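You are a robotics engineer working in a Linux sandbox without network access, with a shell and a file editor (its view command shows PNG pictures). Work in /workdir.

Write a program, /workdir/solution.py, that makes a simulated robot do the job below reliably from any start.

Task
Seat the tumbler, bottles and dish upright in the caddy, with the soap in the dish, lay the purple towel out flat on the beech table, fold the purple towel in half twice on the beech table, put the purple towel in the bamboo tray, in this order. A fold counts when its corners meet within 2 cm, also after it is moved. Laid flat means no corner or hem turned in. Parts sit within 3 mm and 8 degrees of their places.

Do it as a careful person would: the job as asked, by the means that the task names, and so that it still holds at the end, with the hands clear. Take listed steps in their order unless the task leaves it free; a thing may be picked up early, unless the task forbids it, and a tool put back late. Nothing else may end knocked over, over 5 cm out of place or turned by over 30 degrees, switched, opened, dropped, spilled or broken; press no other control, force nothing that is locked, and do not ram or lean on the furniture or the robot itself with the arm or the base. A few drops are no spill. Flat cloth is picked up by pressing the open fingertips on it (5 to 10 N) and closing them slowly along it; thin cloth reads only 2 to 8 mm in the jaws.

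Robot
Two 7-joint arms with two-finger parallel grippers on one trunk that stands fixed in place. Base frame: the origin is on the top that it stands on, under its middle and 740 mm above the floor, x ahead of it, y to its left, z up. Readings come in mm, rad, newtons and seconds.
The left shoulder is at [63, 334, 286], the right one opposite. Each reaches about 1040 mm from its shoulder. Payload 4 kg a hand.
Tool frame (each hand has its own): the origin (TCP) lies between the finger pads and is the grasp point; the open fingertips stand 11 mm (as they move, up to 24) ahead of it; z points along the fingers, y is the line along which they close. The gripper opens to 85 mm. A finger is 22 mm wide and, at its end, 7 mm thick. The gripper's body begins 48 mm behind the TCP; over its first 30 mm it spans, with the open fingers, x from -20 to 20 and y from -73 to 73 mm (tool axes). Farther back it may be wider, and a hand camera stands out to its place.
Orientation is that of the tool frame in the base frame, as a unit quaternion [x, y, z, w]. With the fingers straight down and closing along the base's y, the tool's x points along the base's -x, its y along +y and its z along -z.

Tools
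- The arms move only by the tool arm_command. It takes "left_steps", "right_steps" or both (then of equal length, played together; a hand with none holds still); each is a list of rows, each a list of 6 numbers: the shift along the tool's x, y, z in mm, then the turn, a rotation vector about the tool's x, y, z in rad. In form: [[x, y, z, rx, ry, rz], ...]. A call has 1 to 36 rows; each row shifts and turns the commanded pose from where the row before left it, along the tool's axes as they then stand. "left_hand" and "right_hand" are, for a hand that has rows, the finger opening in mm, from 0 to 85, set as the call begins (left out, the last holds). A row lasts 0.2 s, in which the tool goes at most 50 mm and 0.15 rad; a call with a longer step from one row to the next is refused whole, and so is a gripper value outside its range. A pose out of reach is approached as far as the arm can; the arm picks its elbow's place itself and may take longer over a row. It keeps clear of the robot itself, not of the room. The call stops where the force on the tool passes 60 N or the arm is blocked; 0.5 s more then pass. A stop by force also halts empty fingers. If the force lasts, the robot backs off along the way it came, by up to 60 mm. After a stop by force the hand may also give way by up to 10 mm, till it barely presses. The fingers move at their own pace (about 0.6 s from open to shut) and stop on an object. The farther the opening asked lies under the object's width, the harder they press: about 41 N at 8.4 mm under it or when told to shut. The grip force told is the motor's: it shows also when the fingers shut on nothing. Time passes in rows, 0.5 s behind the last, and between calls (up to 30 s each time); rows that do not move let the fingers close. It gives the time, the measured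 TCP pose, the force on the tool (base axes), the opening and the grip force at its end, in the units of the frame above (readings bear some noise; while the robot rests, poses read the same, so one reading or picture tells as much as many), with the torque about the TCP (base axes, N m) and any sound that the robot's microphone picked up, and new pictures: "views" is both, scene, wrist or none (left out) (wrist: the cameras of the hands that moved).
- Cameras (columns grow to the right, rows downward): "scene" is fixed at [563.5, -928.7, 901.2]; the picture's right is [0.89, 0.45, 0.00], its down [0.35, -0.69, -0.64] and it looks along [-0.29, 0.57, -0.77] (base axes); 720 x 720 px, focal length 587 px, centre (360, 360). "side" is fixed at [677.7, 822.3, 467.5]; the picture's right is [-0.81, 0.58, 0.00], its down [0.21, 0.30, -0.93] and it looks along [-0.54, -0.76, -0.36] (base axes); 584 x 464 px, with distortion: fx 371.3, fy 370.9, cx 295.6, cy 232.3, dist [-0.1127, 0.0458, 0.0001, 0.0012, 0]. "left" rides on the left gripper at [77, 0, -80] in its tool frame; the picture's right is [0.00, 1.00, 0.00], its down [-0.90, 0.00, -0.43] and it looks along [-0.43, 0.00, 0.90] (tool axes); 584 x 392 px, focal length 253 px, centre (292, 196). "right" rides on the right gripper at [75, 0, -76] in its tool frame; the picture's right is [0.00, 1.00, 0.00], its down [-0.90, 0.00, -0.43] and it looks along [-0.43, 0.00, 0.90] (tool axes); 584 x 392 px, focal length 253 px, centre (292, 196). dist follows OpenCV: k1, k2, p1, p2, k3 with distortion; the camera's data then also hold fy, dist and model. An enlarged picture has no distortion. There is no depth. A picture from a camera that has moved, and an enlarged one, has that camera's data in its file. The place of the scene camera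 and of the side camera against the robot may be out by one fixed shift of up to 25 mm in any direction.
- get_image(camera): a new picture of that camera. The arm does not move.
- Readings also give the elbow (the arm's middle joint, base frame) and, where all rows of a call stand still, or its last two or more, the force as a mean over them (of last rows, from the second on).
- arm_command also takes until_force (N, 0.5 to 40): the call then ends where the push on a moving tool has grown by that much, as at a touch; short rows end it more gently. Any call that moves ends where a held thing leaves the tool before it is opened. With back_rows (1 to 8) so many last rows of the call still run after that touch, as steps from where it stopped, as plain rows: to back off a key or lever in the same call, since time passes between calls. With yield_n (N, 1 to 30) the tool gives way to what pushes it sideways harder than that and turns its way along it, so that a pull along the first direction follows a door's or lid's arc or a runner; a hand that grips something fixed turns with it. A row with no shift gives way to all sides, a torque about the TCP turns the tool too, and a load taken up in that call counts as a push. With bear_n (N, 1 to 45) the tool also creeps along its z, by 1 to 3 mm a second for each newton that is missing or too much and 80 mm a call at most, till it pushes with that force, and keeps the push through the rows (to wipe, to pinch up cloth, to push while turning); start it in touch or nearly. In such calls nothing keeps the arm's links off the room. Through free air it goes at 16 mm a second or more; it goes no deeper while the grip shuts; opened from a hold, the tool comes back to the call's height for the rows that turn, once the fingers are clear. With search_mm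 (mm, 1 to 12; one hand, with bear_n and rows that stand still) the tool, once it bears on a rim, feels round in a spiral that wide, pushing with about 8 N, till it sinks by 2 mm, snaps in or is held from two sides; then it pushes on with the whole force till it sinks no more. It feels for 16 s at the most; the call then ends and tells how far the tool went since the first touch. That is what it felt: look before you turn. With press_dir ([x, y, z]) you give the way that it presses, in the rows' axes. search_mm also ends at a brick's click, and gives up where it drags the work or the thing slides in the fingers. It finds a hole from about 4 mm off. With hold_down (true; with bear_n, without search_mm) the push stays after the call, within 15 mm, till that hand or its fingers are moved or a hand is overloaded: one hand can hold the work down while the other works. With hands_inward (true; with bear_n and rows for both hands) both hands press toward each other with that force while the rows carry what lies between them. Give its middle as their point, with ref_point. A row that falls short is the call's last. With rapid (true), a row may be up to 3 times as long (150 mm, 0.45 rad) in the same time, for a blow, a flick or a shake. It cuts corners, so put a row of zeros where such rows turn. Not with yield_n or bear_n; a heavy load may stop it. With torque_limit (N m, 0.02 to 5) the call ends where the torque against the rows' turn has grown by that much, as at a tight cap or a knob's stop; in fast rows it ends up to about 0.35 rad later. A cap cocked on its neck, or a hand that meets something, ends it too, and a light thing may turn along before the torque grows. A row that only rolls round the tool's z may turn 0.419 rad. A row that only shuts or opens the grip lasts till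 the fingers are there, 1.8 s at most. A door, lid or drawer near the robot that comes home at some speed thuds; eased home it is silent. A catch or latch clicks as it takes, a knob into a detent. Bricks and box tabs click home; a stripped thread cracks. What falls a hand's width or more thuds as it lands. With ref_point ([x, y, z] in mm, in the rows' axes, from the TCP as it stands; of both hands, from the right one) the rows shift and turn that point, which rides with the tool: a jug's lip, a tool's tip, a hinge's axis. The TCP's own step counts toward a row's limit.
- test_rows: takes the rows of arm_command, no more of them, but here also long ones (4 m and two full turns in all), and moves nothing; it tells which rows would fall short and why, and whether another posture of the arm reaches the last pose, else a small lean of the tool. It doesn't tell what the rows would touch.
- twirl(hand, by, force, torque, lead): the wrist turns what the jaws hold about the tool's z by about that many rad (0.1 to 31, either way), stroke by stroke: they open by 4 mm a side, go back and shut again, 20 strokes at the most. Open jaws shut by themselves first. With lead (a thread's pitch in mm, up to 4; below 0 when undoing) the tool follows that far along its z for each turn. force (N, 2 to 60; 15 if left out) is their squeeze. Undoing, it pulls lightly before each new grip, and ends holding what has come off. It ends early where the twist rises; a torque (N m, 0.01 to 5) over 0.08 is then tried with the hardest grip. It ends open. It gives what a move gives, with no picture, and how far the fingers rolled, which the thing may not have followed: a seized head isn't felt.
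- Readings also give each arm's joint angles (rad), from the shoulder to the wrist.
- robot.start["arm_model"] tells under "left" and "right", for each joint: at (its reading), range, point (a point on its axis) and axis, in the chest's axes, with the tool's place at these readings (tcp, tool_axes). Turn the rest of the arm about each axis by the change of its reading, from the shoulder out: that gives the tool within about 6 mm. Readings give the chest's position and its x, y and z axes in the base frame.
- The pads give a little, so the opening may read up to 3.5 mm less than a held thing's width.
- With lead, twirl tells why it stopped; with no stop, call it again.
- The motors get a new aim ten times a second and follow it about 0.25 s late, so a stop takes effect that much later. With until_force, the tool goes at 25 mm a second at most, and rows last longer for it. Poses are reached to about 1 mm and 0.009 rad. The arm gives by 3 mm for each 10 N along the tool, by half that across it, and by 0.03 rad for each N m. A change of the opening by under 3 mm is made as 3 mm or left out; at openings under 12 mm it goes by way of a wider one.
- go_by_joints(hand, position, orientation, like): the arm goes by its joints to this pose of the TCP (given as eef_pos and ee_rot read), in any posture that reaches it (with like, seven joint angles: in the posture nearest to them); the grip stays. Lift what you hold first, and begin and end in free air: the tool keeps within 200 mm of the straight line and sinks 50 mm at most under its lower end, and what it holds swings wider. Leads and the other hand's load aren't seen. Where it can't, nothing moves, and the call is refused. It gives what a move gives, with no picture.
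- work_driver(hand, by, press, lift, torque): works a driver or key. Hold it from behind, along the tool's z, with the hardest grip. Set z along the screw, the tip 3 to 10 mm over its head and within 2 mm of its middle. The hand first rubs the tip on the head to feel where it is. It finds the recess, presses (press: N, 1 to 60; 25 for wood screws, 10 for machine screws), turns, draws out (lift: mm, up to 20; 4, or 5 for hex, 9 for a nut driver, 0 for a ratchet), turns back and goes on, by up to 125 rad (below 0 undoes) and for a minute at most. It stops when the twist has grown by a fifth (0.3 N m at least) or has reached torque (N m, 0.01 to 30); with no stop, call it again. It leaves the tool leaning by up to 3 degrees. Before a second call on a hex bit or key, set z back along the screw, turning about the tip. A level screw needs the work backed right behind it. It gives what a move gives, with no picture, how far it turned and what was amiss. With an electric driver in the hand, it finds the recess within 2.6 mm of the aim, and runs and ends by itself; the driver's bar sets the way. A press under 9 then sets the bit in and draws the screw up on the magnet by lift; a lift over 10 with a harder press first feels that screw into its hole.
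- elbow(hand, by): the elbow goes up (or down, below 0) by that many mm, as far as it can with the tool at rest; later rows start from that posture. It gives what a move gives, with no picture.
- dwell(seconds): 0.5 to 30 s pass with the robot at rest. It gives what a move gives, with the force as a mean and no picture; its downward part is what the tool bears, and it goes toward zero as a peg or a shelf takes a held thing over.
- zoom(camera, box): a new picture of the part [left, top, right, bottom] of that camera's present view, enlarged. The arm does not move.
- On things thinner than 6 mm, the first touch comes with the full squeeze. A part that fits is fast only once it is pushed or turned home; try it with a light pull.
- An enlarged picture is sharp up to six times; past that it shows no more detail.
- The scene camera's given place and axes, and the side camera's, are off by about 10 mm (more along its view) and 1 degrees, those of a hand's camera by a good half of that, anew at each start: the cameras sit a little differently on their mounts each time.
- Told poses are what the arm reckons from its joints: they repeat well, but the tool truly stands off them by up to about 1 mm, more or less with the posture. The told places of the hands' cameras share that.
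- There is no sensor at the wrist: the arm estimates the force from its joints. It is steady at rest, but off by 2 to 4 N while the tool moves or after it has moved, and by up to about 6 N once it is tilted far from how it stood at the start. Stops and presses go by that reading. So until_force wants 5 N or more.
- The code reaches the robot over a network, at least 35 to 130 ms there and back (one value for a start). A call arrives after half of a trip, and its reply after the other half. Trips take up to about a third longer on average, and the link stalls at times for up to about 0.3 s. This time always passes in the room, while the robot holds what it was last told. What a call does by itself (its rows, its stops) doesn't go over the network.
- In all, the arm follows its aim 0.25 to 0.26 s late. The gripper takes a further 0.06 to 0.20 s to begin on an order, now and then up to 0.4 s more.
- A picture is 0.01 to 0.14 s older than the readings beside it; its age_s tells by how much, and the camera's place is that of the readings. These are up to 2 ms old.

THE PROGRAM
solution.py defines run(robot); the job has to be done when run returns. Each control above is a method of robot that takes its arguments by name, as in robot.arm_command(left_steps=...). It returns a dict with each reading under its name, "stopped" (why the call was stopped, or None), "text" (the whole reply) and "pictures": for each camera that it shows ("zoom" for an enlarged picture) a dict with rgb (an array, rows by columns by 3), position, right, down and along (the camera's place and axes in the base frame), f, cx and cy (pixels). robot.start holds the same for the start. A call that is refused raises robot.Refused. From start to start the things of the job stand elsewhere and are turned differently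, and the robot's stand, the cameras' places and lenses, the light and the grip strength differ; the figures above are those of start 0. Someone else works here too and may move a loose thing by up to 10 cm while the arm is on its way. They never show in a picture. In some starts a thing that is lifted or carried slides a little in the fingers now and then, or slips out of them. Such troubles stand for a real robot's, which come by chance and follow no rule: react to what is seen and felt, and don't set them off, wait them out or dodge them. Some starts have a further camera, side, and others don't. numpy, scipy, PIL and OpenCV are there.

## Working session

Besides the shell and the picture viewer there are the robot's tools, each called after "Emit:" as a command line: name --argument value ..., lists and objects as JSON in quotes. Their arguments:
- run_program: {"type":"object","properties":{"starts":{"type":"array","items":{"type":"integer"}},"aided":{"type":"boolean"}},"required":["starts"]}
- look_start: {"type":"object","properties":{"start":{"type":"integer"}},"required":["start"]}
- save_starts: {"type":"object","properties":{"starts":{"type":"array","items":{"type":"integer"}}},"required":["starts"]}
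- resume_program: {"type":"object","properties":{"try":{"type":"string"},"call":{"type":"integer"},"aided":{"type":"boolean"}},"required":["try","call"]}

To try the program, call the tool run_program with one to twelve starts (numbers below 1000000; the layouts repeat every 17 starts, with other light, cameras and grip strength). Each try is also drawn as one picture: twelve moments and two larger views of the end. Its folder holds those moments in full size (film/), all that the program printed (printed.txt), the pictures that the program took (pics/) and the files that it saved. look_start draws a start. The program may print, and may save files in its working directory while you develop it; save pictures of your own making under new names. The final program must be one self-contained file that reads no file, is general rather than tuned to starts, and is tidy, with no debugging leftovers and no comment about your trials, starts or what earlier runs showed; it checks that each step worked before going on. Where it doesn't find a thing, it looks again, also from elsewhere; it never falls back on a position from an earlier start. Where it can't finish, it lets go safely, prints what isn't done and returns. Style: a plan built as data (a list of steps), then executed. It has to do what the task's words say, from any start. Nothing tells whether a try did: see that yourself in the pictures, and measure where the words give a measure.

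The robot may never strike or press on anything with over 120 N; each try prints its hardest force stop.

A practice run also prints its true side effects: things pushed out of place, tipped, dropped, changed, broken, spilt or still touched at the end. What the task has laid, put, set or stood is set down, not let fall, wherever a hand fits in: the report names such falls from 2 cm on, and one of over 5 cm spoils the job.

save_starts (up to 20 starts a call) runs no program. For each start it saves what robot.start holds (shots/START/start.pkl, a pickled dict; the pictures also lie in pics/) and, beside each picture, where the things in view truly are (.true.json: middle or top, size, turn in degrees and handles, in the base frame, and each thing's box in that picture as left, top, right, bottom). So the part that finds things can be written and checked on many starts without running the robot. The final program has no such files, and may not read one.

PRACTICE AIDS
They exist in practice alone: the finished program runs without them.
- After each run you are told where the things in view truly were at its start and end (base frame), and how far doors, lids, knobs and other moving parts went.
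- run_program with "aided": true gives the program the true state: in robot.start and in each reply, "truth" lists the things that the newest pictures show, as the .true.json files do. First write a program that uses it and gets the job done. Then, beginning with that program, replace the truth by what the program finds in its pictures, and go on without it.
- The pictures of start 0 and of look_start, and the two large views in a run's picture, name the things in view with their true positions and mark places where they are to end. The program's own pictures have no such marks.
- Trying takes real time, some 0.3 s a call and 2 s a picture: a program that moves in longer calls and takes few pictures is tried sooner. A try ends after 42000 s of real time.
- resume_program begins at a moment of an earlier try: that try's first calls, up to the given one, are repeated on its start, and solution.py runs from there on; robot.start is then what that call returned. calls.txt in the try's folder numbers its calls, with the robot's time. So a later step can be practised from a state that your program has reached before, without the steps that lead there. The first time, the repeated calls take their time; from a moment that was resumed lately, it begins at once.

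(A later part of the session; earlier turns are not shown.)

```bash
cd /workdir
sed -n 1,260p dev/p2_caddy.py
```

```text
# ---------------------------------------------------------------- filling the caddy

COUNTS = ((TUMBLER, 1), (BOTTLE, 3), (DISH, 1), (SOAP, 1))
GRIP_HEIGHT = {TUMBLER.name: 52., BOTTLE.name: 42., DISH.name: 8.5, SOAP.name: 14.}     # of the fingertips over the foot
SEAT_DEPTH = {TUMBLER.name: 18., BOTTLE.name: 20., DISH.name: 10., SOAP.name: 13.}
SEAT_DOUBT = (3, 3, 5, 2, 2, 3)
FINGER_ROOM, SQUEEZE, LOOK_HEIGHT = 16., 6., 215.
# Angles between the tool and a part's axis, the best first, by whether the part lies before and after it is moved.
PITCHES = {(False, False): (0, 12, 22, 30, 38), (True, False): (45, 54, 63, 72), (True, True): (90, 78, 102, 66, 114, 54, 126, 45, 135)}
SURVEY_SPOTS = [[(250, -395), (450, -395), (450, -585), (250, -585)],
                [(120, -600), (330, -680), (520, -500), (330, -450), (250, -200), (450, -200)]]

# A way to move a part: the width it is held across, the tool's poses where it takes it and where it sets it down,
# and how high it carries it.
Transfer = namedtuple('Transfer', 'cost part seat width pick place height')


def fingers(opening):
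    """Each finger as balls, in the tool's frame."""
    tip, half = finger_reach(opening), opening / 2
    return [np.vstack([*[balls((x, side * (half + 5), tip - 5), (x, side * (half + 8), -15), 5.5) for x in (-5.5, 5.5)],
                       balls((0, side * (half + 15), -20), (0, side * (32 + half / 2), -55), 14)]) for side in (-1, 1)]


def is_round(kind):
    return kind.size[0] == kind.size[1]


def grip_widths(part, seats):
    """The widths that a part can be held across; the walls of the dish's seat leave only its long sides free."""
    long, short, _ = part.kind.size
    walled = part.kind is DISH and any(thing.seated for thing in [part, *seats])
    return [short] if long == short or part.tilt > 50 or walled else [short, long]


def grip_on(part, width, spin, pitch):
    """The tool's pose for holding a part across a width, spun about the part's axis and pitched away from it."""
    axes = turn((0, 0, spin + 90 * (width > part.kind.size[1]))) @ turn((0, pitch, 0)) @ TOOL_DOWN
    if part.tilt > 50:
        tip = 0.62 * part.kind.size[2] * UP + (12 - 11 * abs(axes[2, 2])) * axes[:, 2]
    else:
        tip = (GRIP_HEIGHT[part.kind.name] + 11 * abs(axes[2, 0])) * UP + 8 * is_round(part.kind) * axes[:, 2] * (1, 1, 0)
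    return tip - finger_reach(width) * axes[:, 2], axes


def tool_at(thing, grip):
    return pose_of(thing.place(grip[0]), thing.axes @ grip[1])


def way_out(part):
    return UP if part.tilt > 50 else part.axes[:, 2]


def misfit(part, seat):
    """The turn that sets a part as its seat wants it."""
    upright = Rotation.align_vectors([seat.axes[:, 2]], [part.axes[:, 2]])[0].as_matrix()
    twist = 0 if is_round(part.kind) else wrap(2 * bearing(upright @ part.axes[:, 0] @ seat.axes)) / 2
    return turn(-twist * seat.axes[:, 2]) @ upright


def sits_in(part, seat):
    error = (part.middle - seat.middle) @ seat.axes
    angle = np.degrees(Rotation.from_matrix(misfit(part, seat)).magnitude())
    return length(error[:2]) < (2.6 if part.kind is SOAP else 6) and abs(error[2]) < 4 and angle < 7


class CaddyWork:
    """Finds the caddy and its parts with the right hand's camera, and seats the parts with that hand."""

    def __init__(self, arms):
        self.arms, self.caddy, self.parts, self.views = arms, None, [], []
        self.measured = False   # whether the caddy's place is known closely
        self.touched = False    # whether any part has been taken up yet
        self.way_back = None    # where the part in the jaws was taken
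        self.outermost = 0.     # the y up to which there is known to be table

    # ---- looking

    def view_from(self, spot, height, yaw, points=None):
        inward = SHOULDER[RIGHT][:2] - spot
        self.go(self.arms.reachable(RIGHT, (*spot, height), yaw, lean=max(0, 320 - length(inward)) / 5 * unit(inward)))
        return self.arms.view(RIGHT, points)

    def nearest_first(self, spots):
        return min(spots, spots[::-1], key=lambda s: length(s[0] - self.arms.position(RIGHT)[:2]))

    def look_at(self, points, heights=(LOOK_HEIGHT, LOOK_HEIGHT)):
        """Enlarged views of some points from either side."""
        middle = points.mean(axis=0)[:2]
        facing = heading(RIGHT, middle)
        middle = middle + max(0, 220 - length(middle - SHOULDER[RIGHT][:2])) * direction(facing)
        spots = self.nearest_first([middle + side * direction(facing + 90) for side in (-125, 125)])
        return [self.view_from(spot, height, facing + 180, points) for spot, height in zip(spots, heights)]

    def side_views(self):
        """Two views with the caddy lying across them."""
        middle, along = self.caddy.position[:2], unit(self.caddy.axes[:2, 0])
        along = along * np.sign(along @ (middle - SHOULDER[RIGHT][:2]))
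        middle = middle + max(0, 270 - length(middle - SHOULDER[RIGHT][:2])) * along
        yaw = easier_yaw(RIGHT, middle, bearing(along) + 90)
        spots = self.nearest_first([middle - 35 * direction(yaw) + 45 * along, middle + 95 * direction(yaw) - 25 * along])
        return [self.view_from(spot, 240, yaw, self.caddy.place((0, 0, 55) + CUBE * (145, 37, 50))) for spot in spots]

    def go(self, pose, opening=None):
        """Moves the hand to a pose, over all that stands on the table."""
        path = []
        if self.arms.position(RIGHT)[2] > LOOK_HEIGHT - 10 and not self.way_back:
            self.arms.straighten(RIGHT)
        for low in (p for p in (self.arms.pose(RIGHT), pose) if p.position[2] < LOOK_HEIGHT - 30):
            highs = [Pose(np.r_[low.position[:2], LOOK_HEIGHT - 15], low.yaw, share * low.lean) for share in (1, 0.75, 0.5, 0.25)]
            path.append(next((p for p in highs if reach_margin(RIGHT, p.position, p.axes) > -12), highs[0]))
        if opening is None and not self.way_back:
            opening = WIDE_OPEN
        self.arms.move({RIGHT: path + [pose]}, rest=1, openings={RIGHT: opening} if opening else None)

    def survey(self):
        """Finds the caddy, the parts that sit in it and the loose parts anew."""
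        found = []
        for spots in SURVEY_SPOTS:
            self.views = []
            for spot in self.nearest_first(spots):
                self.go(self.arms.reachable(RIGHT, (*spot, 340), 90))
                self.views.append(self.arms.view(RIGHT))
            found += find_parts(self.views, (0, 18, 34) if self.touched else (0,))
            self.parts = self.pick_out(self.seated() + found)
            located = self.touched and self.inspect()
            if not located:
                caddy, share = find_rims(CADDY, self.views, found)
                if share > 0.3:
                    self.take_caddy(caddy)
                    located = not self.touched or self.inspect()
            self.parts = self.pick_out(self.seated() + self.loose() + found)
            self.outermost = min([self.outermost] + [part.middle[1] for part in self.parts])
            NOTE('survey', self.caddy, located, *self.parts)
            if located and len(self.parts) == 6:
                return
        if not located:
            raise Trouble('the caddy was not found')

    @staticmethod
    def pick_out(found):
        """As many parts of each kind as there are to be, the first ones first, none of them twice."""
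        parts = []
        for part in found:
            if not any(part.same(p) for p in parts):
                parts.append(part)
        return [part for kind, count in COUNTS for part in [p for p in parts if p.kind is kind][:count]]

    def inspect(self, drag=np.zeros(3)):
        """Finds the caddy again, which may have been dragged, and what sits in it. Returns whether it was there."""
        views = self.side_views()
        if not self.refit_caddy(views, (6, 6, 2, 3, 1.5, 3), [share * drag for share in (0, 0.5, 1)[:1 + int(length(drag))]]):
            return False
        for index in range(6):
            seat = self.seats()[index]
            part, share = fit(seat, views, SEAT_DOUBT)
            NOTE('seat', part, share)
            expected = any(seat.same(p) for p in self.parts)
            self.parts = self.others(seat)
            if share > (0.3 if expected else 0.45):
                slack = (part.middle - seat.middle) @ seat.axes * (1, 1, 0) * (seat.kind is DISH)
                self.parts.append(seat._replace(position=seat.place(np.clip(slack, -1.2, 1.2))) if sits_in(part, seat)
                                  else part._replace(sunk=-1.))
        return True

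    def measure_up(self):
        """Surveys the table, then refines the caddy's place and the camera's mount together from near and far."""
        self.arms.move({LEFT: self.arms.reachable(LEFT, (400, 300, 330), 180)})
        self.survey()
        views = list(self.views)
        for middle in (-60, 60):
            views += self.look_at(self.caddy.place((middle, 0, 25) + CUBE * (85, 37, 0)), (165, 250))
        for spin in (-80, 80):
            views.append(self.close_view(spin))
        self.caddy, share = fit(self.caddy, views, (5, 5, 4, 4, 2, 2, 3, 3, 3, 0.4, 0.4, 0.3), (5, 3, 2, 2), self.parts)
        if share < 0.4:
            raise Trouble('the caddy is not where it was seen')
        self.arms.lenses[RIGHT].refit(views[0].fix)
        self.measured = True

    def is_measured(self):
        return self.measured and len(self.parts) == 6

    def has_seated(self, count):
        return len(self.seated()) >= count and not self.way_back

    def look_over(self):
        """Looks whether all the parts still sit in the caddy; once one is known not to, seats it again."""
        self.arms.obstacles = TRUNK_SHAPE
        if not self.has_seated(6):
            self.seat_next()
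        elif not self.inspect():
            raise Trouble('the caddy is not where it was')

    def close_view(self, spin):
        spot = max((self.caddy.place((x, 0, 0))[:2] for x in (-60, 60)), key=lambda p: length(p - SHOULDER[RIGHT][:2]))
        yaw = heading(RIGHT, spot) + 180 + spin
        self.go(self.arms.reachable(RIGHT, (*(spot + 30 * direction(yaw)), 150), yaw))
        return self.arms.view(RIGHT, self.caddy.points)

    def take_caddy(self, caddy):
        self.parts = [part.carried(self.caddy, caddy) if part.seated else part for part in self.parts]
        self.caddy = caddy

    def refit_caddy(self, views, doubt, shifts=(0,)):
        """Returns whether the views show the caddy near its known place, or that place with one of the shifts."""
        fits = []
        for shift in shifts:
            guess = self.caddy._replace(position=self.caddy.position + shift)
            parts = [part.carried(self.caddy, guess) if part.seated else part for part in self.parts]
            fits.append(fit(guess, views, doubt, (12, 8, 5, 3, 2)[doubt[0] < 5:], parts))
        caddy, share = max(fits, key=lambda pair: pair[1])
        NOTE('caddy', caddy, share)
        if share > 0.4:
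            self.take_caddy(caddy)
        return share > 0.4

    def measure(self, part):
        """Takes a close look at a part that is to be moved."""
        if part.seated:
            return part
        views = self.look_at(part.middle + 55 * CUBE)
        fitted, share = fit(part, views)
        if fitted.tilt < 3.5:
            level = Rotation.align_vectors([UP], [fitted.axes[:, 2]])[0].as_matrix()
            fitted, share = fit(fitted.moved(0, level, fitted.middle), views, (3, 3, 3, 0, 0, 3), reaches=(3, 2))
        NOTE('part', fitted, share)
        if share < 0.4:
            raise Trouble(f'the {part.kind.name} is not where it was')
        self.parts = self.others(part) + [fitted]
        return fitted

    # ---- what goes where

    def seats(self):
        """Each part's place, as that part standing in it."""
        spots = [(TUMBLER, BIG_RING), *[(BOTTLE, at) for at in SMALL_RINGS], (DISH, DISH_SEAT)]
        seats = [Thing(kind, self.caddy.place((*at, PLATE)), self.caddy.axes, SEAT_DEPTH[kind.name] + 3) for kind, at in spots]
        dish = next((part for part in self.seated() if part.kind is DISH), seats[-1])
        return seats + [Thing(SOAP, dish.place(DISH_FLOOR * UP), dish.axes, SEAT_DEPTH[SOAP.name] + 3)]

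    def seated(self):
        return [part for part in self.parts if part.seated]

    def loose(self):
        return [part for part in self.parts if not part.seated]

    def others(self, part):
        return [p for p in self.parts if not part.same(p)]

    def waiting(self):
        """The loose parts with a seat to go to, in the order that lets a hand lean over seats that are still empty."""
        nearness = [length(self.caddy.place((*at, 0))[:2] - SHOULDER[RIGHT][:2]) for at in (BIG_RING, DISH_SEAT)]
        order = ['tumbler', 'bottle', 'dish', 'soap'] if nearness[0] < nearness[1] else ['dish', 'soap', 'bottle', 'tumbler']
        return sorted((part for part in self.loose() if self.free_seats(part)),
                      key=lambda p: (self.caddy.distance(p.position) > 6, order.index(p.kind.name), p.tilt < 50, -p.position[1]))

    def free_seats(self, part):
        if part.kind is SOAP and not any(p.kind is DISH for p in self.seated()):
```

```bash
cd /workdir; sed -n 260,490p dev/p2_caddy.py
```

```text
        if part.kind is SOAP and not any(p.kind is DISH for p in self.seated()):
            return []
        return [seat for seat in self.seats() if seat.kind is part.kind and not any(seat.same(p) for p in self.others(part))]

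    def resting_places(self, part):
        """Where a part could be stood, or a lying one laid another way round: the most open spots that are level."""
        others, size = self.others(part) + [self.caddy], part.kind.size
        spots = [np.array([x, y, 0.]) for x in range(300, 481, 45) for y in np.arange(self.outermost, -400, 35)]
        for spot in sorted(spots, key=lambda s: -min(p.distance(s + 20 * UP) for p in others))[:8]:
            shades = np.median([sample(view.tinted(BRIGHTNESS), view.pixel(spot + ring(size[0] + 30, 3)))
                                for view in self.views], axis=0)
            if np.ptp(shades) < 0.5:
                yield Thing(part.kind, spot, turn((0, 0, heading(RIGHT, spot))))
            for yaw in range(0, 360, 45) if part.tilt > 50 else ():
                axes = turn((0, 0, yaw)) @ turn((0, 90, 0))
                yield Thing(part.kind, spot + size[1] / 2 * UP - size[2] / 2 * axes[:, 2], axes)

    # ---- planning

    def room(self, pose, opening, things, load=None):
        """How far the hand, and any load, stay off some things and the table in a pose; below zero if it cannot be had."""
        axes, (elbow, wrist) = pose.axes, elbow_and_wrist(RIGHT, pose.position, pose.axes)
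        if (reach_margin(RIGHT, pose.position, axes) < -12 or unit(wrist - elbow) @ axes[:, 2] > 0.95
                or max(abs(last_joint(RIGHT, pose)), abs(wrist_twist(RIGHT, pose.position, pose.yaw))) > 160):
            return -1.
        shape = np.vstack([*fingers(opening), HAND_BODY])
        shape[:, :3] = pose.position + shape[:, :3] @ axes.T
        gaps = [gap(shape, self.arms.obstacles) - 5, np.min((shape[:, 2] - shape[:, 3])[-len(HAND_BODY):]) - 10]
        shape = np.vstack([shape, balls(wrist, elbow, 46)] + ([np.pad(load.points[::4], ((0, 0), (0, 1)))] if load else []))
        return min(gaps + [np.min(thing.distance(shape[:, :3]) - shape[:, 3]) for thing in things])

    def holds(self, part, width, pitch, thing, others):
        """The best tool poses, each with its cost, in which the open hand holds a part that rests as `thing` does."""
        beside = [p for p in others + [self.caddy] if p.kind not in (CADDY, DISH) or p.distance(thing.position) > 6]
        found = []
        for spin in range(0, 360, 15 if is_round(part.kind) and thing.tilt < 50 else 180):
            pose, room = tool_at(thing, grip_on(part, width, spin, pitch)), 12.
            for rise in (0, 25, 60):
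                if room > 0:
                    room = min(room, self.room(offset(pose, rise * way_out(thing)), min(width + FINGER_ROOM, WIDE_OPEN), beside))
            if room > 1.5:
                found.append((60 / room + abs(last_joint(RIGHT, pose)) / 20, pose))
        return sorted(found, key=lambda pair: pair[0])[:3]

    @staticmethod
    def carrying(transfer):
        """The tool's poses as it carries a part from over where it was to over its seat."""
        ends = [offset(pose, (transfer.height - (thing.points if is_round(thing.kind) else thing.position)[..., 2].min()) * way_out(thing))
                for pose, thing in ((transfer.pick, transfer.part), (transfer.place, transfer.seat))]
        return between(RIGHT, *ends, 12)

    def plan(self, part, seats, others):
        """The best way to bring a part into one of the seats past the other parts, or None."""
        if not seats:
            return None
        transfers = []
        pitches = PITCHES[part.tilt > 50, all(seat.tilt > 50 for seat in seats)]
        for width, pitch in product(grip_widths(part, seats), dict.fromkeys(size * sign for size in pitches for sign in (1, -1))):
            awkward = abs(abs(pitch) - pitches[0]) / 3 + (width - part.kind.size[1]) / 2
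            if any(transfer.cost < 10 + awkward for transfer in transfers):
                continue
            picks = self.holds(part, width, pitch, part, others)
            for seat in seats if picks else ():
                transfers += [Transfer(cost + more + awkward, part, seat, width, pick, place, None)
                              for (cost, pick), (more, place) in product(picks, self.holds(part, width, pitch, seat, others))]
        for transfer, height in product(sorted(transfers, key=lambda t: t.cost), (62, 90, 120, 170)):
            transfer = transfer._replace(height=height)
            if all(self.room(pose, transfer.width, others + [self.caddy], part.carried(transfer.pick, pose)) > 8
                   for pose in self.carrying(transfer)[1:-1]):
                return transfer
        return None

    def detour(self, part, seats, others):
        """A way to set a part down so that it can be seated from there, or at least stood up."""
        places = list(self.resting_places(part))
        for goals in (seats, [p for p in places if p.tilt < 50 < part.tilt][:1]):
            ways = []
            for place in places:
                there = goals and self.plan(part, [place], others)
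                onward = there and self.plan(place, goals, others)
                if onward:
                    ways.append(there._replace(cost=there.cost + 2 * onward.cost))
                    if ways[-1].cost < 65:
                        break
            if ways:
                return min(ways, key=lambda way: way.cost)
        return None

    def seat_is_open(self, part, others):
        """Whether the hand could hold the part in one of its seats with ease."""
        standing = part._replace(axes=np.eye(3))
        return any(cost < 40 for seat in self.free_seats(part) for pitch in (0, 22, -22, 30, -30)
                   for cost, _ in self.holds(standing, part.kind.size[1], pitch, seat, others))

    def way_in(self, part, seats):
        """A transfer that seats a part or brings it a step nearer to that, and what carries it out."""
        transfer = self.plan(part, seats, self.others(part))
        return (transfer, self.insert) if transfer else (seats and self.detour(part, seats, self.others(part)), self.set_down)

    def way_off(self, part, first, crowded):
        """A transfer that takes a part away from a crowded spot where it hinders the first one, and what carries it out."""
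        others = self.others(part)
        seats = [seat for seat in self.free_seats(part)
                 if not part.seated and self.seat_is_open(first, [p for p in others if not first.same(p)] + [seat])]
        transfer, finish = self.way_in(part, seats)
        if transfer:
            return transfer, finish
        places = [place for place in self.resting_places(part) if (place.tilt > 50) == (part.tilt > 50)
                  and length(place.middle - crowded) > length(part.middle - crowded) + 40]
        return self.plan(part, places, others), self.set_down

    def next_move(self):
        """The next transfer on the way to seating the first part in the order, and what carries it out."""
        first = self.measure(self.waiting()[0])
        transfer, finish = self.way_in(first, self.free_seats(first))
        shut_in = not self.seat_is_open(first, self.others(first)) and self.seat_is_open(first, [])
        crowded = (self.free_seats(first)[0] if shut_in else first).middle
        for neighbour in sorted(self.others(first), key=lambda part: length(part.middle - crowded)):
            if not transfer and (not neighbour.seated or shut_in and is_round(neighbour.kind)):
                transfer, finish = self.way_off(self.measure(neighbour), first, crowded)
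        NOTE('plan', transfer)
        if not transfer:
            raise Trouble(f'the hand finds no way to move the {first.kind.name}')
        return transfer, finish

    # ---- moving a part

    def seat_next(self):
        """Seats one more part; if the hand cannot get at that one, it moves it or its neighbours first."""
        count = len(self.seated())
        for _ in range(6):
            if not self.waiting():
                raise Trouble('no loose part was found')
            transfer, finish = self.next_move()
            finish(transfer, self.pick(transfer))
            if len(self.seated()) > count:
                return
        raise Trouble('no further part went into a seat')

    def pick(self, transfer):
        """Takes hold of the part if it is still there. Returns where it is in the tool's frame."""
        arms, part, pick = self.arms, transfer.part, transfer.pick
        width, out = transfer.width, way_out(part)
        self.go(offset(pick, 55 * out), width + FINGER_ROOM)
        seen, share = fit(part, [self.hand_view(part.middle + 50 * CUBE)], (4, 4, 4, 2, 2, 3))
        NOTE('above', seen, share)
        if share < 0.35 or length(seen.middle - part.middle) > 5:
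            raise Trouble(f'the {part.kind.name} has been moved')
        arms.move({RIGHT: [offset(pick, 12 * out), pick]}, step=5, until_force=9)
        if length(arms.position(RIGHT) - pick.position) > 7:
            raise Trouble(f'the fingers met something beside the {part.kind.name}')
        arms.grip({RIGHT: width - SQUEEZE})
        NOTE('grip', arms.opening(RIGHT), arms.state['right_grip_force'])
        self.parts = self.others(part)
        self.way_back, self.touched = arms.pose(RIGHT), True
        self.check_grip(transfer)
        held = part.moved(-arms.position(RIGHT), arms.axes(RIGHT).T, arms.position(RIGHT))
        return held._replace(position=held.position - (0, held.middle[1], 0), sunk=-1.)

    def check_grip(self, transfer):
        if abs(self.arms.opening(RIGHT) - transfer.width) > 5 or self.arms.state['right_grip_force'] < 5:
            raise Trouble(f'the {transfer.part.kind.name} is not in the jaws')

    def hand_view(self, points):
        arms = self.arms
        shapes = [(finger[:, None, :3] + finger[:, None, 3:] * CUBE).reshape(-1, 3) for finger in fingers(arms.opening(RIGHT))]
        return arms.view(RIGHT, points).without(arms.position(RIGHT) + shape @ arms.axes(RIGHT).T for shape in shapes)

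    def set_down(self, transfer, held):
        """Sets the held part down on the table."""
        arms = self.arms
        arms.move({RIGHT: self.carrying(transfer) + [offset(transfer.place, 25 * UP)]}, step=30, rest=1)
        self.check_grip(transfer)
        arms.move({RIGHT: [offset(transfer.place, rise * UP) for rise in (23, -5)]}, step=2, until_force=6)
        self.parts.append(transfer.seat._replace(position=transfer.seat.position + arms.position(RIGHT) - transfer.place.position))
        self.let_go(transfer.width + FINGER_ROOM)

    def insert(self, transfer, held):
        """Lines the held part up with its seat by sight, and lowers it in."""
        arms, kind = self.arms, held.kind
        index = int(np.argmin([length(seat.middle - transfer.seat.middle) + 99 * (seat.kind is not kind) for seat in self.seats()]))
        depth = SEAT_DEPTH[kind.name]
        hover = offset(transfer.place, (depth + 16) * way_out(transfer.seat))
        arms.move({RIGHT: self.carrying(transfer) + [hover]}, step=30, rest=1)
        self.check_grip(transfer)
        part = held.moved(arms.position(RIGHT), arms.axes(RIGHT), np.zeros(3))
        if not self.refit_caddy([self.hand_view(self.caddy.points).without([part.points])], (2, 2, 0.5, 0.5, 0.3, 1)):
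            raise Trouble('the caddy is not where it was')
        seat = self.seats()[index]
        rotation, up = misfit(part, seat), seat.axes[:, 2]
        goal = pose_of(seat.position + rotation @ (arms.position(RIGHT) - part.position), rotation @ arms.axes(RIGHT))
        goal = SPOIL(goal, up)
        arms.move({RIGHT: offset(goal, (depth + 8) * up)}, step=5, swing=4, rest=1)
        NOTE('entry', (arms.position(RIGHT) - goal.position) @ seat.axes, held.moved(arms.position(RIGHT), arms.axes(RIGHT), np.zeros(3)))
        arms.move({RIGHT: [offset(goal, rise * up) for rise in (depth + 5, 0)]}, step=2, until_force=6)
        NOTE('short', (arms.position(RIGHT) - goal.position) @ seat.axes)
        if (arms.position(RIGHT) - goal.position) @ up > 0.45 * depth:
            reply = arms.call('arm_command', right_steps=[[0.] * 6], bear_n=8, search_mm=6, press_dir=(-up @ arms.axes(RIGHT)).tolist())
            NOTE('searched', (arms.position(RIGHT) - goal.position) @ seat.axes, reply['text'][:330].replace('\n', ' '))
            if is_round(kind) and (arms.position(RIGHT) - goal.position) @ up > 0.5 * depth:
                arms.move({RIGHT: offset(goal, (depth + 16) * up)}, step=15)
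                raise Trouble(f'the {kind.name} does not go into its seat')
        drag = (arms.position(RIGHT) - goal.position) * (1, 1, 0)
        self.let_go(transfer.width + FINGER_ROOM - 4, up)
        self.parts.append(seat)
        if not self.inspect(drag):
            raise Trouble('the caddy is not where it was')

    def let_go(self, opening, up=UP):
        arms = self.arms
        arms.grip({RIGHT: opening})
        self.way_back = None
        arms.move({RIGHT: [offset(arms.pose(RIGHT), rise * up) for rise in (20, 60)]}, step=20)

    def recover(self):
        """Puts anything in the jaws back where it was taken, and surveys the table again."""
        arms, back = self.arms, self.way_back
        if back and arms.state['right_grip_force'] > 5:
            if length(arms.position(RIGHT) - back.position) > 10:
                self.go(offset(back, 35 * UP))
                arms.move({RIGHT: back}, step=3, until_force=7)
        if back:
            self.let_go(min(arms.opening(RIGHT) + FINGER_ROOM + SQUEEZE, WIDE_OPEN))
        arms.move({RIGHT: offset(arms.pose(RIGHT), max(0, 160 - arms.position(RIGHT)[2]) * UP)})
        self.survey()


def NOTE(*a): pass
def SPOIL(goal, up): return goal
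```

```bash
cd /workdir; cat dev/p2a_see.py
```

```text
# ---------------------------------------------------------------- seeing the caddy and its parts

def loop(size, corner, height, at=(0., 0.)):
    """Points round a level rectangle with rounded corners."""
    ways = direction(np.arange(3.75, 360, 7.5)).T
    return lifted(np.sign(ways) * (np.divide(size, 2) - corner) + corner * ways + at, height)


def ring(diameter, height, at=(0., 0.)):
    return loop((diameter, diameter), diameter / 2, height, at)


# A convex piece of a thing. Its tint weighs the logarithms of red, green and blue against the table's and is at
# least `least` on the piece. A piece with a `ridge` is a bright rim that wide, and not a filled shape.
Piece = namedtuple('Piece', 'points tint least ridge', defaults=[0.])
# A kind of thing, with the origin in the middle of its foot.
Kind = namedtuple('Kind', 'name size corner pieces')

WHITENESS, BRIGHTNESS = (-0.25, 0, 1), (0.5, 0.5, 0)
SMALL_RINGS, BIG_RING, DISH_SEAT = [(-25.6, 16.), (10.4, -16.), (46.4, 16.)], (105.2, 0.), (-94.2, 0.)
PLATE, DISH_FLOOR = 12., 5.

CADDY = Kind('caddy', (290, 74, 32), 2, [
    Piece(ring(59.8, 30, BIG_RING), BRIGHTNESS, -0.7, 3.),
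    *[Piece(ring(35.5, 32, at), BRIGHTNESS, -0.7, 3.) for at in SMALL_RINGS],
    Piece(loop((81.8, 59.9), 0.5, 22, DISH_SEAT), BRIGHTNESS, -0.7, 3.5)])
TRAY = Kind('tray', (300, 200, 35), 2, [Piece(loop((294, 194), 3, 35), BRIGHTNESS, -0.7, 5.)])
TUMBLER = Kind('tumbler', (54, 54, 88), 27, [
    Piece(np.vstack([ring(51, 0), ring(54, 2), ring(54, 86.5)]), (-1, 0.6, 0.4), 0.2),
    Piece(ring(48, 87), (0, -0.6, -0.4), 0.3)])
BOTTLE = Kind('bottle', (30, 30, 82), 15, [
    Piece(np.vstack([ring(26, 0), ring(30, 2), ring(30, 61), ring(23, 66)]), (1.2, -0.5, -0.6), 0.25),
    Piece(np.vstack([ring(20, 66), ring(20, 82)]), WHITENESS, 0.05)])
DISH = Kind('dish', (76, 54, 18), 8, [
    Piece(np.vstack([loop((76, 54), 8, 17), loop((74, 52), 7, 18)]), WHITENESS, 0.15)])
SOAP = Kind('soap', (58, 38, 28), 4, [
    Piece(np.vstack([loop((58 - 2 * inset, 38 - 2 * inset), 4.1 - inset, z)
                     for inset, z in ((4, 0), (1.2, 1.2), (0, 4), (0, 24), (1.2, 26.8), (4, 28))]), (1, -1.7, 0.8), 0.14)])


class Thing(namedtuple('Thing', 'kind position axes sunk', defaults=[-1.])):
    """A thing of some kind where it is; up to the height `sunk` it is hidden in a seat."""

    def place(self, points):
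        return self.position + np.asarray(points, float) @ self.axes.T

    @property
    def seated(self):
        return self.sunk > 0

    @property
    def points(self):
        return self.place(np.vstack([piece.points for piece in self.kind.pieces]))

    @property
    def showing(self):
        points = np.vstack([piece.points for piece in self.kind.pieces])
        return self.place(np.maximum(points, (-np.inf, -np.inf, self.sunk)))

    @property
    def middle(self):
        return self.place((0, 0, self.kind.size[2] / 2))

    @property
    def tilt(self):
        return np.degrees(np.arccos(np.clip(self.axes[2, 2], -1, 1)))

    def moved(self, shift, rotation, pivot):
        return self._replace(position=pivot + shift + rotation @ (self.position - pivot), axes=rotation @ self.axes)

    def carried(self, before, after):
        """Where the thing is once what carries it, a tool's pose or another thing, has gone from one place to another."""
        return self.moved(after.position - before.position, after.axes @ before.axes.T, before.position)

    def same(self, other):
        return other.kind is self.kind and length(other.middle - self.middle) < 28

    def distance(self, points):
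        """How far points lie from the upright prism that holds the thing."""
        local = np.abs((points - self.middle) @ self.axes) - np.divide(self.kind.size, 2)
        aside = length(np.maximum(local[..., :2] + self.kind.corner, 0)) - self.kind.corner
        return np.hypot(np.maximum(aside, 0), np.maximum(local[..., 2], 0))


def contour(view, thing, piece, count=64):
    """Points of a piece, in the thing's frame, that lie on its outline in a view, and the outward normals there."""
    pixels = view.pixel(thing.place(piece.points))
    order = cv2.convexHull(pixels.astype(np.float32), returnPoints=False)[:, 0]
    order = np.r_[order, order[0]]
    sides = np.diff(pixels[order], axis=0)
    arc = np.r_[0, np.cumsum(length(sides))]
    spots = (np.arange(count) + 0.5) / count * arc[-1]
    points = np.column_stack([np.interp(spots, arc, column) for column in piece.points[order].T])
    return points, -across(unit(sides[np.searchsorted(arc, spots) - 1]))


def find_edges(view, thing, piece, reach):
    """Looks for a piece's outline within `reach` mm. Returns the points in view, their normals (over the error to be
    expected), the pixels where they show, and whether they do."""
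    points, normals = contour(view, thing, piece)
    pixels = view.pixel(thing.place(points))
    shown = view.clear(pixels) & (points[:, 2] > thing.sunk)
    points, normals, pixels = points[shown], normals[shown], pixels[shown]
    scale = view.focal / length(thing.place(piece.points.mean(axis=0)) - view.origin)
    offsets = np.linspace(-1, 1, 25) * reach * scale
    width = max(1.3, offsets[1] - offsets[0], piece.ridge * scale)
    image = view.tinted(piece.tint)

    def profile(shift):
        return sample(image, pixels[:, None] + (offsets + shift)[:, None] * normals[:, None])

    if piece.ridge:
        inside = np.mean([profile(shift * width) for shift in (-0.35, -0.12, 0.12, 0.35)], axis=0)
        outside = [profile(shift * width) for shift in (-1, 1)]
        contrast = np.where(inside > np.max(outside, axis=0) - 0.08, inside - np.mean(outside, axis=0), 0)
    else:
        inside = profile(-width)
        contrast = inside - profile(width)
    contrast = np.where(inside > piece.least, contrast, 0)
    best = np.argmax(contrast * np.exp(-np.linspace(-0.7, 0.7, 25) ** 2), axis=1)
    peak = contrast[np.arange(len(best)), best]
    near = np.abs(offsets - offsets[best, None]) < 1.5 * width
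    weights = np.maximum(contrast - 0.6 * peak[:, None], 0) * near + 1e-9 * near
    found = pixels + (weights @ offsets / weights.sum(axis=1))[:, None] * normals
    return points, normals / (0.3 + 0.3 * scale), found, (peak > 0.1) & (best > 0) & (best < 24)


def fit(thing, views, doubt=(10, 10, 10, 10, 10, 15), reaches=(8, 5, 3, 2), parts=()):
    """Moves a thing till its edges lie on those in the views. Returns it and the share of its edges that then do.

    `doubt` tells how far it may well be shifted and turned; six further doubts let the views' camera shift and turn
    on its mount as well. The `parts` may hide it, and those that are seated move with it.
    """
    fix, movers = views[0].fix, [thing] + [part for part in parts if part.seated]

    def changed(change):
        amounts = change * doubt
        for view in views if len(doubt) > 6 else ():
            view.refit(fix + amounts[6:])
        return [mover.moved(thing.axes @ amounts[:3], turn(thing.axes @ amounts[3:6]), thing.middle) for mover in movers]

    def misses(change):
        trials = changed(change)
        return np.concatenate([np.sum((view.pixel(trials[index].place(points)) - found) * normals, axis=1)
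                               for view, index, (points, normals, found, _) in edges])

    change, steps = np.zeros(len(doubt)), np.eye(len(doubt))
    for reach in reaches:
        trials = changed(change)
        screens = [part.showing for part in trials[1:] + [part for part in parts if not part.seated]]
        edges = [(view, index, find_edges(view if index else view.without(screens), trial, piece, reach))
                 for view in views for index, trial in enumerate(trials) for piece in trial.kind.pieces]
        valid = np.concatenate([edge[3] for *_, edge in edges])
        if valid.sum() < 20:
            return changed(0 * change)[0], 0.
        trust = np.concatenate([np.where(edge[3], 0.05 if index else 0.15, 0) for _, index, edge in edges])
        for spread in (reach, reach / 2, reach / 2):
            errors = misses(change)
            slopes = np.column_stack([(misses(change + 0.01 * step) - errors) / 0.01 for step in steps])
            weighted = slopes.T * (trust / (1 + (errors / spread) ** 2) ** 2)
            change -= np.linalg.solve(weighted @ slopes + steps, weighted @ errors + change)
    return changed(change)[0], np.mean(valid & (np.abs(misses(change)) < 2))


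def colours(view):
    """Which pixels have the colour of each kind of part."""
    red, green, blue = (view.tinted(tint) for tint in np.eye(3))
    teal = green - red > 0.5
    pink = (red + blue - 2 * green > 0.17) & (red > -0.32) & (np.abs(blue - red - 0.13) < 0.21)
    white = (blue > 0.08) & (blue - red > 0.2) & ~teal
    orange = 2.3 * red - green - blue > 0.6
    filled = {name: ndimage.binary_fill_holes(ndimage.binary_closing(mask, iterations=2))
              for name, mask in ((TUMBLER.name, teal), (DISH.name, white), (BOTTLE.name, white | orange))}
    return filled | {SOAP.name: ndimage.binary_closing(pink, iterations=2)}


TABLE_GRID = np.stack(np.meshgrid(np.arange(-100., 600, 2), np.arange(-850., 500, 2)), axis=-1)


def patches(views, masks, height, least):
    """The middles and long ways of the patches at a height that fall within the mask in each view that shows them."""
    pixels = [view.pixel(lifted(TABLE_GRID, height)) for view in views]
    shown = np.array([view.clear(p) for view, p in zip(views, pixels)])
    within = np.array([cv2.remap(mask.astype(np.uint8), p.astype(np.float32), None, cv2.INTER_NEAREST) > 0
                       for mask, p in zip(masks, pixels)])
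    labels, _ = ndimage.label((shown.sum(axis=0) > 1) & np.all(within | ~shown, axis=0))
    for label in np.flatnonzero(4 * np.bincount(labels.ravel())[1:] > least) + 1:
        points = TABLE_GRID[labels == label]
        middle, sizes, angle = cv2.minAreaRect(points.astype(np.float32))
        if max(sizes) < 130:
            yield np.array(middle), angle + 90 * (sizes[1] > sizes[0])


# How the parts may rest: the kind, its turn about y, the height of the face that shows from above, its least area.
RESTS = [(TUMBLER, 0, 94, 900), (TUMBLER, 90, 35, 2000), (TUMBLER, -90, 35, 2000),
         (BOTTLE, 0, 89, 80), (BOTTLE, 90, 20, 1000), (BOTTLE, -90, 20, 1000), (DISH, 0, 24, 2200), (SOAP, 0, 33, 1000)]


def find_parts(views, rises):
    """The parts that the views show resting at these heights, each as it fits them best."""
    masks, found = [colours(view) for view in views], []
    for (kind, pitch, height, least), rise in product(RESTS, rises):
        for middle, yaw in patches(views, [mask[kind.name] for mask in masks], height + rise, least):
            axes = turn((0, 0, yaw)) @ turn((0, pitch, 0))
            centre = np.r_[middle, rise + (kind.size[1] / 2 + 2 if pitch else height - kind.size[2] / 2)]
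            found.append(fit(Thing(kind, centre - kind.size[2] / 2 * axes[:, 2], axes), views, reaches=(12, 8, 5, 3)))
    parts = []
    for part, share in sorted(found, key=lambda pair: -pair[1]):
        if DEBUG: DEBUG(part, share)
        if share > 0.45 and abs(part.tilt - 45) > 20 and not any(p.kind is part.kind and length(p.middle - part.middle) < 0.9 * part.kind.size[1] for p in parts):
            parts.append(part)
    return parts


def find_rims(kind, views, parts=()):
    """The caddy or tray as it fits the views best, and how well: its bright rims are sought in a plan of the views."""
    plans = []
    views = [view.without(part.showing for part in parts) for view in views]
    for view in views:
        pixels = view.pixel(lifted(TABLE_GRID, kind.size[2] + 3))
        plan = cv2.remap(view.tinted(BRIGHTNESS), pixels.astype(np.float32), None, cv2.INTER_LINEAR)
        ridges = cv2.GaussianBlur(plan, (0, 0), 0.7) - cv2.GaussianBlur(plan, (0, 0), 2.2)
        plans.append(np.clip(ridges, -0.06, 0.06) * view.clear(pixels, 10))
    plan, guesses = np.mean(plans, axis=0).astype(np.float32), []
    for yaw in range(0, 360, 2):
        rims = np.zeros((181, 181), np.float32)
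        for piece in kind.pieces[:4]:
            cv2.polylines(rims, [np.int32(8 * (piece.points @ turn((0, 0, yaw)).T + 180)[:, :2])], True, 1, shift=4)
        _, score, _, (column, row) = cv2.minMaxLoc(cv2.filter2D(plan, -1, rims / rims.sum()))
        guesses.append((score, yaw, *TABLE_GRID[row, column]))
    return max((fit(Thing(kind, np.array([x, y, 3.]), turn((0, 0, yaw))), views, (8, 8, 4, 4, 2, 4))
                for _, yaw, x, y in sorted(guesses)[-3:]), key=lambda pair: pair[1])
DEBUG = None
```

```bash
cd /workdir/runs; grep -v " PIC " 027_start40/log.txt | sed -n '14,75p' | cut -c1-330
```

```text
024_view_from_go t48 R[488, -263, 249]w85.1F2   
026_view_from_go t50 R[375, -267, 165]w85.1F3   
028_view_from_go t52 R[326, -512, 250]w85.1F1   
030_close_view_go t55 R[471, -357, 150]w85.1F2   
032_close_view_go t61 R[461, -415, 150]w85.1F1   
STEP seat part 1 of 6 in the caddy 61
034_view_from_go t67 R[296, -522, 215]w85.1F1   
036_view_from_go t69 R[73, -634, 214]w85.1F1   
   # part tumb[185,-578,48]t11.2/11 e(0.8,1.0,-0.3) 0.78
   # plan tumbler c10 to [ 306. -390.   61.] t0 lean 11/0 yaw 68/166 h120
038_pick_go t72 R[169, -578, 129]w70.3F2   
   # above tumb[185,-578,47]t11.2/11 e(1.1,1.1,-0.9) 0.72
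040_seat_next_pick t75 R[179, -578, 74]w70.0F1   
041_seat_next_pick t77 R[179, -578, 74]w54.0F1   
   # grip 54.00 17.30
042_seat_next_insert t78 R[158, -573, 194]w48.4F2  STOP stopped in row 6 (right hand): the held thing left the tool; the commanded pose is now the 
   # TROUBLE stopped in row 6 (right hand): the held thing left the tool; the commanded pose is now the measured one
044_recover_let_go t80 R[158, -573, 194]w70.3F2   
045_recover_let_go t81 R[159, -572, 254]w70.3F1   
046_execute_recover t82 R[159, -572, 254]w70.3F1   
047_survey_go t83 R[250, -586, 340]w85.1F2   
049_survey_go t85 R[450, -584, 341]w85.1F2   
051_survey_go t87 R[450, -395, 341]w85.1F2   
053_survey_go t89 R[250, -394, 340]w85.1F2   
055_view_from_go t98 R[384, -294, 239]w85.1F2   
057_view_from_go t99 R[458, -423, 240]w85.1F1   
   # caddy cadd[411,-388,20]t0.4/0 e(0.2,0.9,-1.9)y0.1 0.96
   # seat tumb[306,-390,61]t0.4/90 e(206.2,208.2,33.6) 0.00
   # seat bott[437,-403,57]t0.4/0 e(-107.7,170.7,16.1) 0.00
   # seat bott[401,-372,57]t0.4/0 e(152.7,136.0,10.1) 0.00
   # seat bott[365,-405,57]t0.4/0 e(117.3,103.3,10.4) 0.00
   # seat dish[505,-386,25]t0.4/0 e(69.4,194.7,9.8)y-83.9 0.00
   # seat soap[505,-386,35]t0.4/9 e(-28.5,124.8,16.8)y6.1 0.00
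   # survey cadd[411,-388,20]t0.4/0 e(0.2,0.9,-1.9)y0.1 True tumb[92,-596,15]t103.8/90 e(-8.1,2.2,-12.0) bott[331,-637,15]t91.1/90 e(0.4,0.9,-0.3) bott[545,-573,40]t1.0/0 e(-0.1,0.6,-0.9) bott[247,-507,48]t0.4/0 e(-0.6,0.9,0.6) dish[436,-579,13]t5.0/0 e(-0.3,1.8,-1.5)y0.9 soap[533,-510,18]t8.7/9 e(-0.9,0.8,-0.4)y1.1
STEP seat part 1 of 6 in the caddy 99
059_view_from_go t102 R[215, -580, 215]w85.1F1   
061_view_from_go t104 R[-32, -612, 216]w85.1F2   
   # part tumb[93,-595,17]t94.1/90 e(-6.9,2.6,-10.1) 0.34
   # TROUBLE the tumbler is not where it was
064_execute_recover t105 R[-32, -612, 216]w85.1F2   
065_survey_go t108 R[250, -583, 340]w85.1F1   
067_survey_go t110 R[450, -585, 340]w85.1F3   
069_survey_go t112 R[449, -396, 341]w85.1F1   
071_survey_go t114 R[250, -395, 339]w85.1F2   
073_view_from_go t122 R[384, -294, 240]w85.1F2   
075_view_from_go t124 R[457, -423, 240]w85.1F2   
   # caddy cadd[411,-388,21]t0.7/0 e(0.2,0.7,-1.4)y0.1 0.96
   # seat tumb[306,-390,61]t0.7/90 e(206.3,208.1,34.2) 0.00
   # seat bott[437,-403,58]t0.7/0 e(-107.7,170.6,16.6) 0.00
   # seat bott[401,-372,57]t0.7/0 e(152.7,135.9,10.5) 0.00
   # seat bott[365,-405,58]t0.7/0 e(117.3,103.2,11.0) 0.00
   # seat dish[505,-386,25]t0.7/0 e(69.4,194.7,10.1)y-83.9 0.00
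   # seat soap[505,-386,35]t0.7/9 e(-28.5,124.8,17.1)y6.1 0.00
   # survey cadd[411,-388,21]t0.7/0 e(0.2,0.7,-1.4)y0.1 True tumb[93,-596,16]t103.9/90 e(-7.3,2.1,-10.7) bott[332,-637,15]t90.4/90 e(0.5,0.8,0.1) bott[545,-574,41]t1.0/0 e(-0.5,0.5,0.5) bott[247,-507,47]t0.6/0 e(-0.6,1.0,0.3) dish[436,-579,13]t5.7/0 e(0.1,2.0,-1.7)y0.9 soap[533,-510,18]t9.8/9 e(-0.6,0.9,-0.1)y1.1
STEP seat part 1 of 6 in the caddy 124
077_view_from_go t126 R[215, -579, 215]w85.1F1   
079_view_from_go t128 R[-32, -611, 216]w85.1F1   
   # part tumb[94,-595,17]t94.5/90 e(-6.5,2.8,-9.8) 0.32
   # TROUBLE the tumbler is not where it was
082_execute_recover t130 R[-31, -611, 216]w85.1F1   
083_survey_go t132 R[251, -586, 340]w85.1F1   
085_survey_go t134 R[450, -586, 339]w85.1F3   
```

```bash
cd /workdir/runs; grep -v " PIC " 027_start44/log.txt | grep -v "view_from_go\|survey_go" | sed -n '12,90p' | cut -c1-330
```

```text
   # part dish[516,-462,14]t0.0/0 e(-0.3,0.1,-0.7)y-0.1 1.00
   # plan dish c21 to [ 187. -352.   24.] t6 lean 22/23 yaw -90/-180 h62
038_pick_go t72 R[516, -455, 92]w69.8F3   
   # above dish[516,-463,14]t0.3/0 e(-0.3,-0.9,-0.8)y-0.2 0.94
040_seat_next_pick t76 R[516, -454, 37]w69.8F1   
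041_seat_next_pick t77 R[516, -454, 37]w54.0F1   
   # grip 54.00 23.40
042_seat_next_insert t83 R[195, -347, 72]w54.0F3   
   # caddy cadd[281,-351,18]t5.9/6 e(-0.8,-0.5,-1.7)y0.5 0.82
044_seat_next_insert t84 R[196, -348, 64]w54.0F3   
   # entry [ 0.3  0.1 17.7] dish[187,-350,41]t5.8/6 e(0.4,-0.3,-0.8)y0.3
045_seat_next_insert t87 R[195, -350, 47]w54.0F4   
   # short [0.2 0.3 0.8]
046_insert_let_go t88 R[195, -350, 47]w66.2F3   
047_insert_let_go t89 R[195, -343, 106]w66.2F2   
   # caddy cadd[281,-350,18]t6.6/6 e(-0.6,-0.4,-1.7)y0.3 0.92
   # seat tumb[387,-343,58]t6.6/0 e(144.5,128.5,7.9) 0.00
   # seat bott[255,-331,53]t6.6/0 e(-159.6,232.2,6.2) 0.00
   # seat bott[292,-362,57]t6.6/0 e(-122.9,201.2,9.9) 0.00
   # seat bott[327,-329,53]t6.6/0 e(-87.6,233.8,6.2) 0.00
   # seat dish[187,-352,24]t6.0/6 e(0.1,-0.0,-0.7)y-0.1 0.94
   # seat soap[187,-351,33]t6.6/0 e(-177.9,163.0,13.3)y-83.7 0.00
STEP seat part 2 of 6 in the caddy 96
   # part soap[365,-514,20]t0.0/0 e(-0.0,-0.3,-0.4)y-0.5 1.00
   # plan soap c20 to [ 187. -351.   33.] t7 lean 22/23 yaw -95/-180 h120
056_pick_go t106 R[365, -505, 100]w54.4F3   
   # above soap[365,-514,20]t0.4/0 e(0.0,-0.0,-0.4)y-0.3 1.00
058_seat_next_pick t110 R[366, -506, 45]w54.4F1   
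059_seat_next_pick t111 R[366, -506, 45]w38.2F1   
   # grip 38.20 23.10
060_seat_next_insert t113 R[366, -505, 152]w32.0F2  STOP stopped in row 4 (right hand): the held thing left the tool; the commanded pose is now the 
   # TROUBLE stopped in row 4 (right hand): the held thing left the tool; the commanded pose is now the measured one
062_recover_let_go t114 R[366, -505, 152]w54.0F2   
063_recover_let_go t115 R[365, -505, 213]w54.0F2   
064_execute_recover t116 R[365, -505, 212]w54.0F2   
   # caddy cadd[281,-351,18]t6.6/6 e(-0.6,-0.6,-1.6)y0.3 0.92
   # seat tumb[386,-344,58]t6.6/0 e(144.3,128.4,8.4) 0.00
   # seat bott[255,-331,53]t6.6/0 e(-159.8,232.0,6.3) 0.00
   # seat bott[292,-362,57]t6.6/0 e(-123.1,201.0,10.1) 0.00
   # seat bott[327,-329,53]t6.6/0 e(-87.8,233.6,6.5) 0.00
   # seat dish[187,-352,24]t5.8/6 e(0.1,-0.3,-0.5)y-0.2 0.99
   # seat soap[187,-351,33]t6.6/90 e(-146.0,158.8,8.1)y-35.7 0.00
   # survey cadd[281,-351,18]t6.6/6 e(-0.6,-0.6,-1.6)y0.3 True tumb[241,-472,49]t0.6/0 e(-0.6,-0.5,-1.2) bott[215,-636,15]t88.9/90 e(0.7,-0.8,0.3) bott[540,-600,42]t1.1/0 e(-0.1,-0.2,0.6) bott[415,-563,48]t0.6/0 e(-0.2,-0.3,0.9) dish[187,-352,23]t6.6/6 e(0.1,-0.4,-1.8)y-0.7 soap[335,-511,23]t7.5/90 e(1.9,-0.5,-1.5)y48.7
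STEP seat part 2 of 6 in the caddy 139
   # part soap[338,-510,29]t4.2/90 e(4.7,-0.3,4.3)y48.1 0.45
   # plan soap c19 to [ 187. -351.   33.] t7 lean 25/23 yaw 86/180 h120
081_pick_go t148 R[331, -522, 107]w54.0F3   
   # above soap[338,-514,28]t4.3/90 e(5.0,-4.3,2.7)y49.1 0.44
083_seat_next_pick t151 R[336, -519, 54]w54.0F3   
084_seat_next_pick t152 R[336, -519, 54]w32.0F3   
   # grip 32.00 0.20
   # TROUBLE the soap is not in the jaws
086_recover_let_go t154 R[336, -519, 54]w54.0F3   
087_recover_let_go t155 R[336, -520, 114]w54.0F3   
088_execute_recover t156 R[336, -520, 160]w54.0F4   
   # caddy cadd[281,-350,18]t6.5/6 e(-1.0,-0.4,-2.4)y0.4 0.90
   # seat tumb[386,-343,57]t6.5/0 e(144.2,128.6,7.1) 0.00
   # seat bott[255,-331,53]t6.5/0 e(-160.0,232.1,5.6) 0.00
   # seat bott[292,-362,56]t6.5/0 e(-123.2,201.1,9.1) 0.00
   # seat bott[327,-329,52]t6.5/0 e(-88.0,233.8,5.4) 0.00
   # seat dish[186,-352,23]t5.3/6 e(-0.6,-0.1,-1.5)y-0.3 0.99
   # seat soap[186,-351,33]t6.5/90 e(-148.6,158.0,7.7)y5.4 0.00
   # survey cadd[281,-350,18]t6.5/6 e(-1.0,-0.4,-2.4)y0.4 True tumb[242,-473,49]t0.5/0 e(-0.4,-0.7,-1.2) bott[214,-636,14]t89.1/0 e(-200.9,-72.9,-32.6) bott[541,-600,40]t0.9/0 e(0.6,-0.1,-1.1) bott[415,-563,46]t0.7/0 e(-0.1,-0.2,-0.6) dish[186,-352,23]t6.5/6 e(-0.6,-0.2,-2.2)y-0.6 soap[337,-510,23]t8.0/90 e(2.2,-1.2,-2.2)y-89.1
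STEP seat part 2 of 6 in the caddy 173
   # part soap[339,-510,28]t6.4/90 e(4.3,-0.8,3.3)y-88.9 0.41
   # plan soap c21 to [ 186. -351.   33.] t7 lean 22/23 yaw -92/-180 h120
105_pick_go t183 R[349, -502, 108]w54.0F2   
   # above soap[339,-510,28]t6.4/90 e(4.1,-0.8,3.0)y-89.2 0.36
107_seat_next_pick t186 R[343, -502, 53]w54.0F3   
108_seat_next_pick t187 R[342, -502, 53]w32.0F3   
   # grip 32.00 0.30
   # TROUBLE the soap is not in the jaws
110_recover_let_go t189 R[343, -502, 53]w54.0F3   
111_recover_let_go t190 R[343, -502, 114]w54.0F4   
112_execute_recover t191 R[343, -502, 159]w54.0F3   
   # caddy cadd[281,-350,18]t6.4/6 e(-0.9,-0.4,-2.4)y0.3 0.92
   # seat tumb[386,-343,57]t6.4/0 e(144.3,128.5,7.0) 0.00
   # seat bott[255,-331,53]t6.4/0 e(-159.8,232.1,5.7) 0.00
   # seat bott[292,-362,56]t6.4/0 e(-123.1,201.1,9.1) 0.00
```

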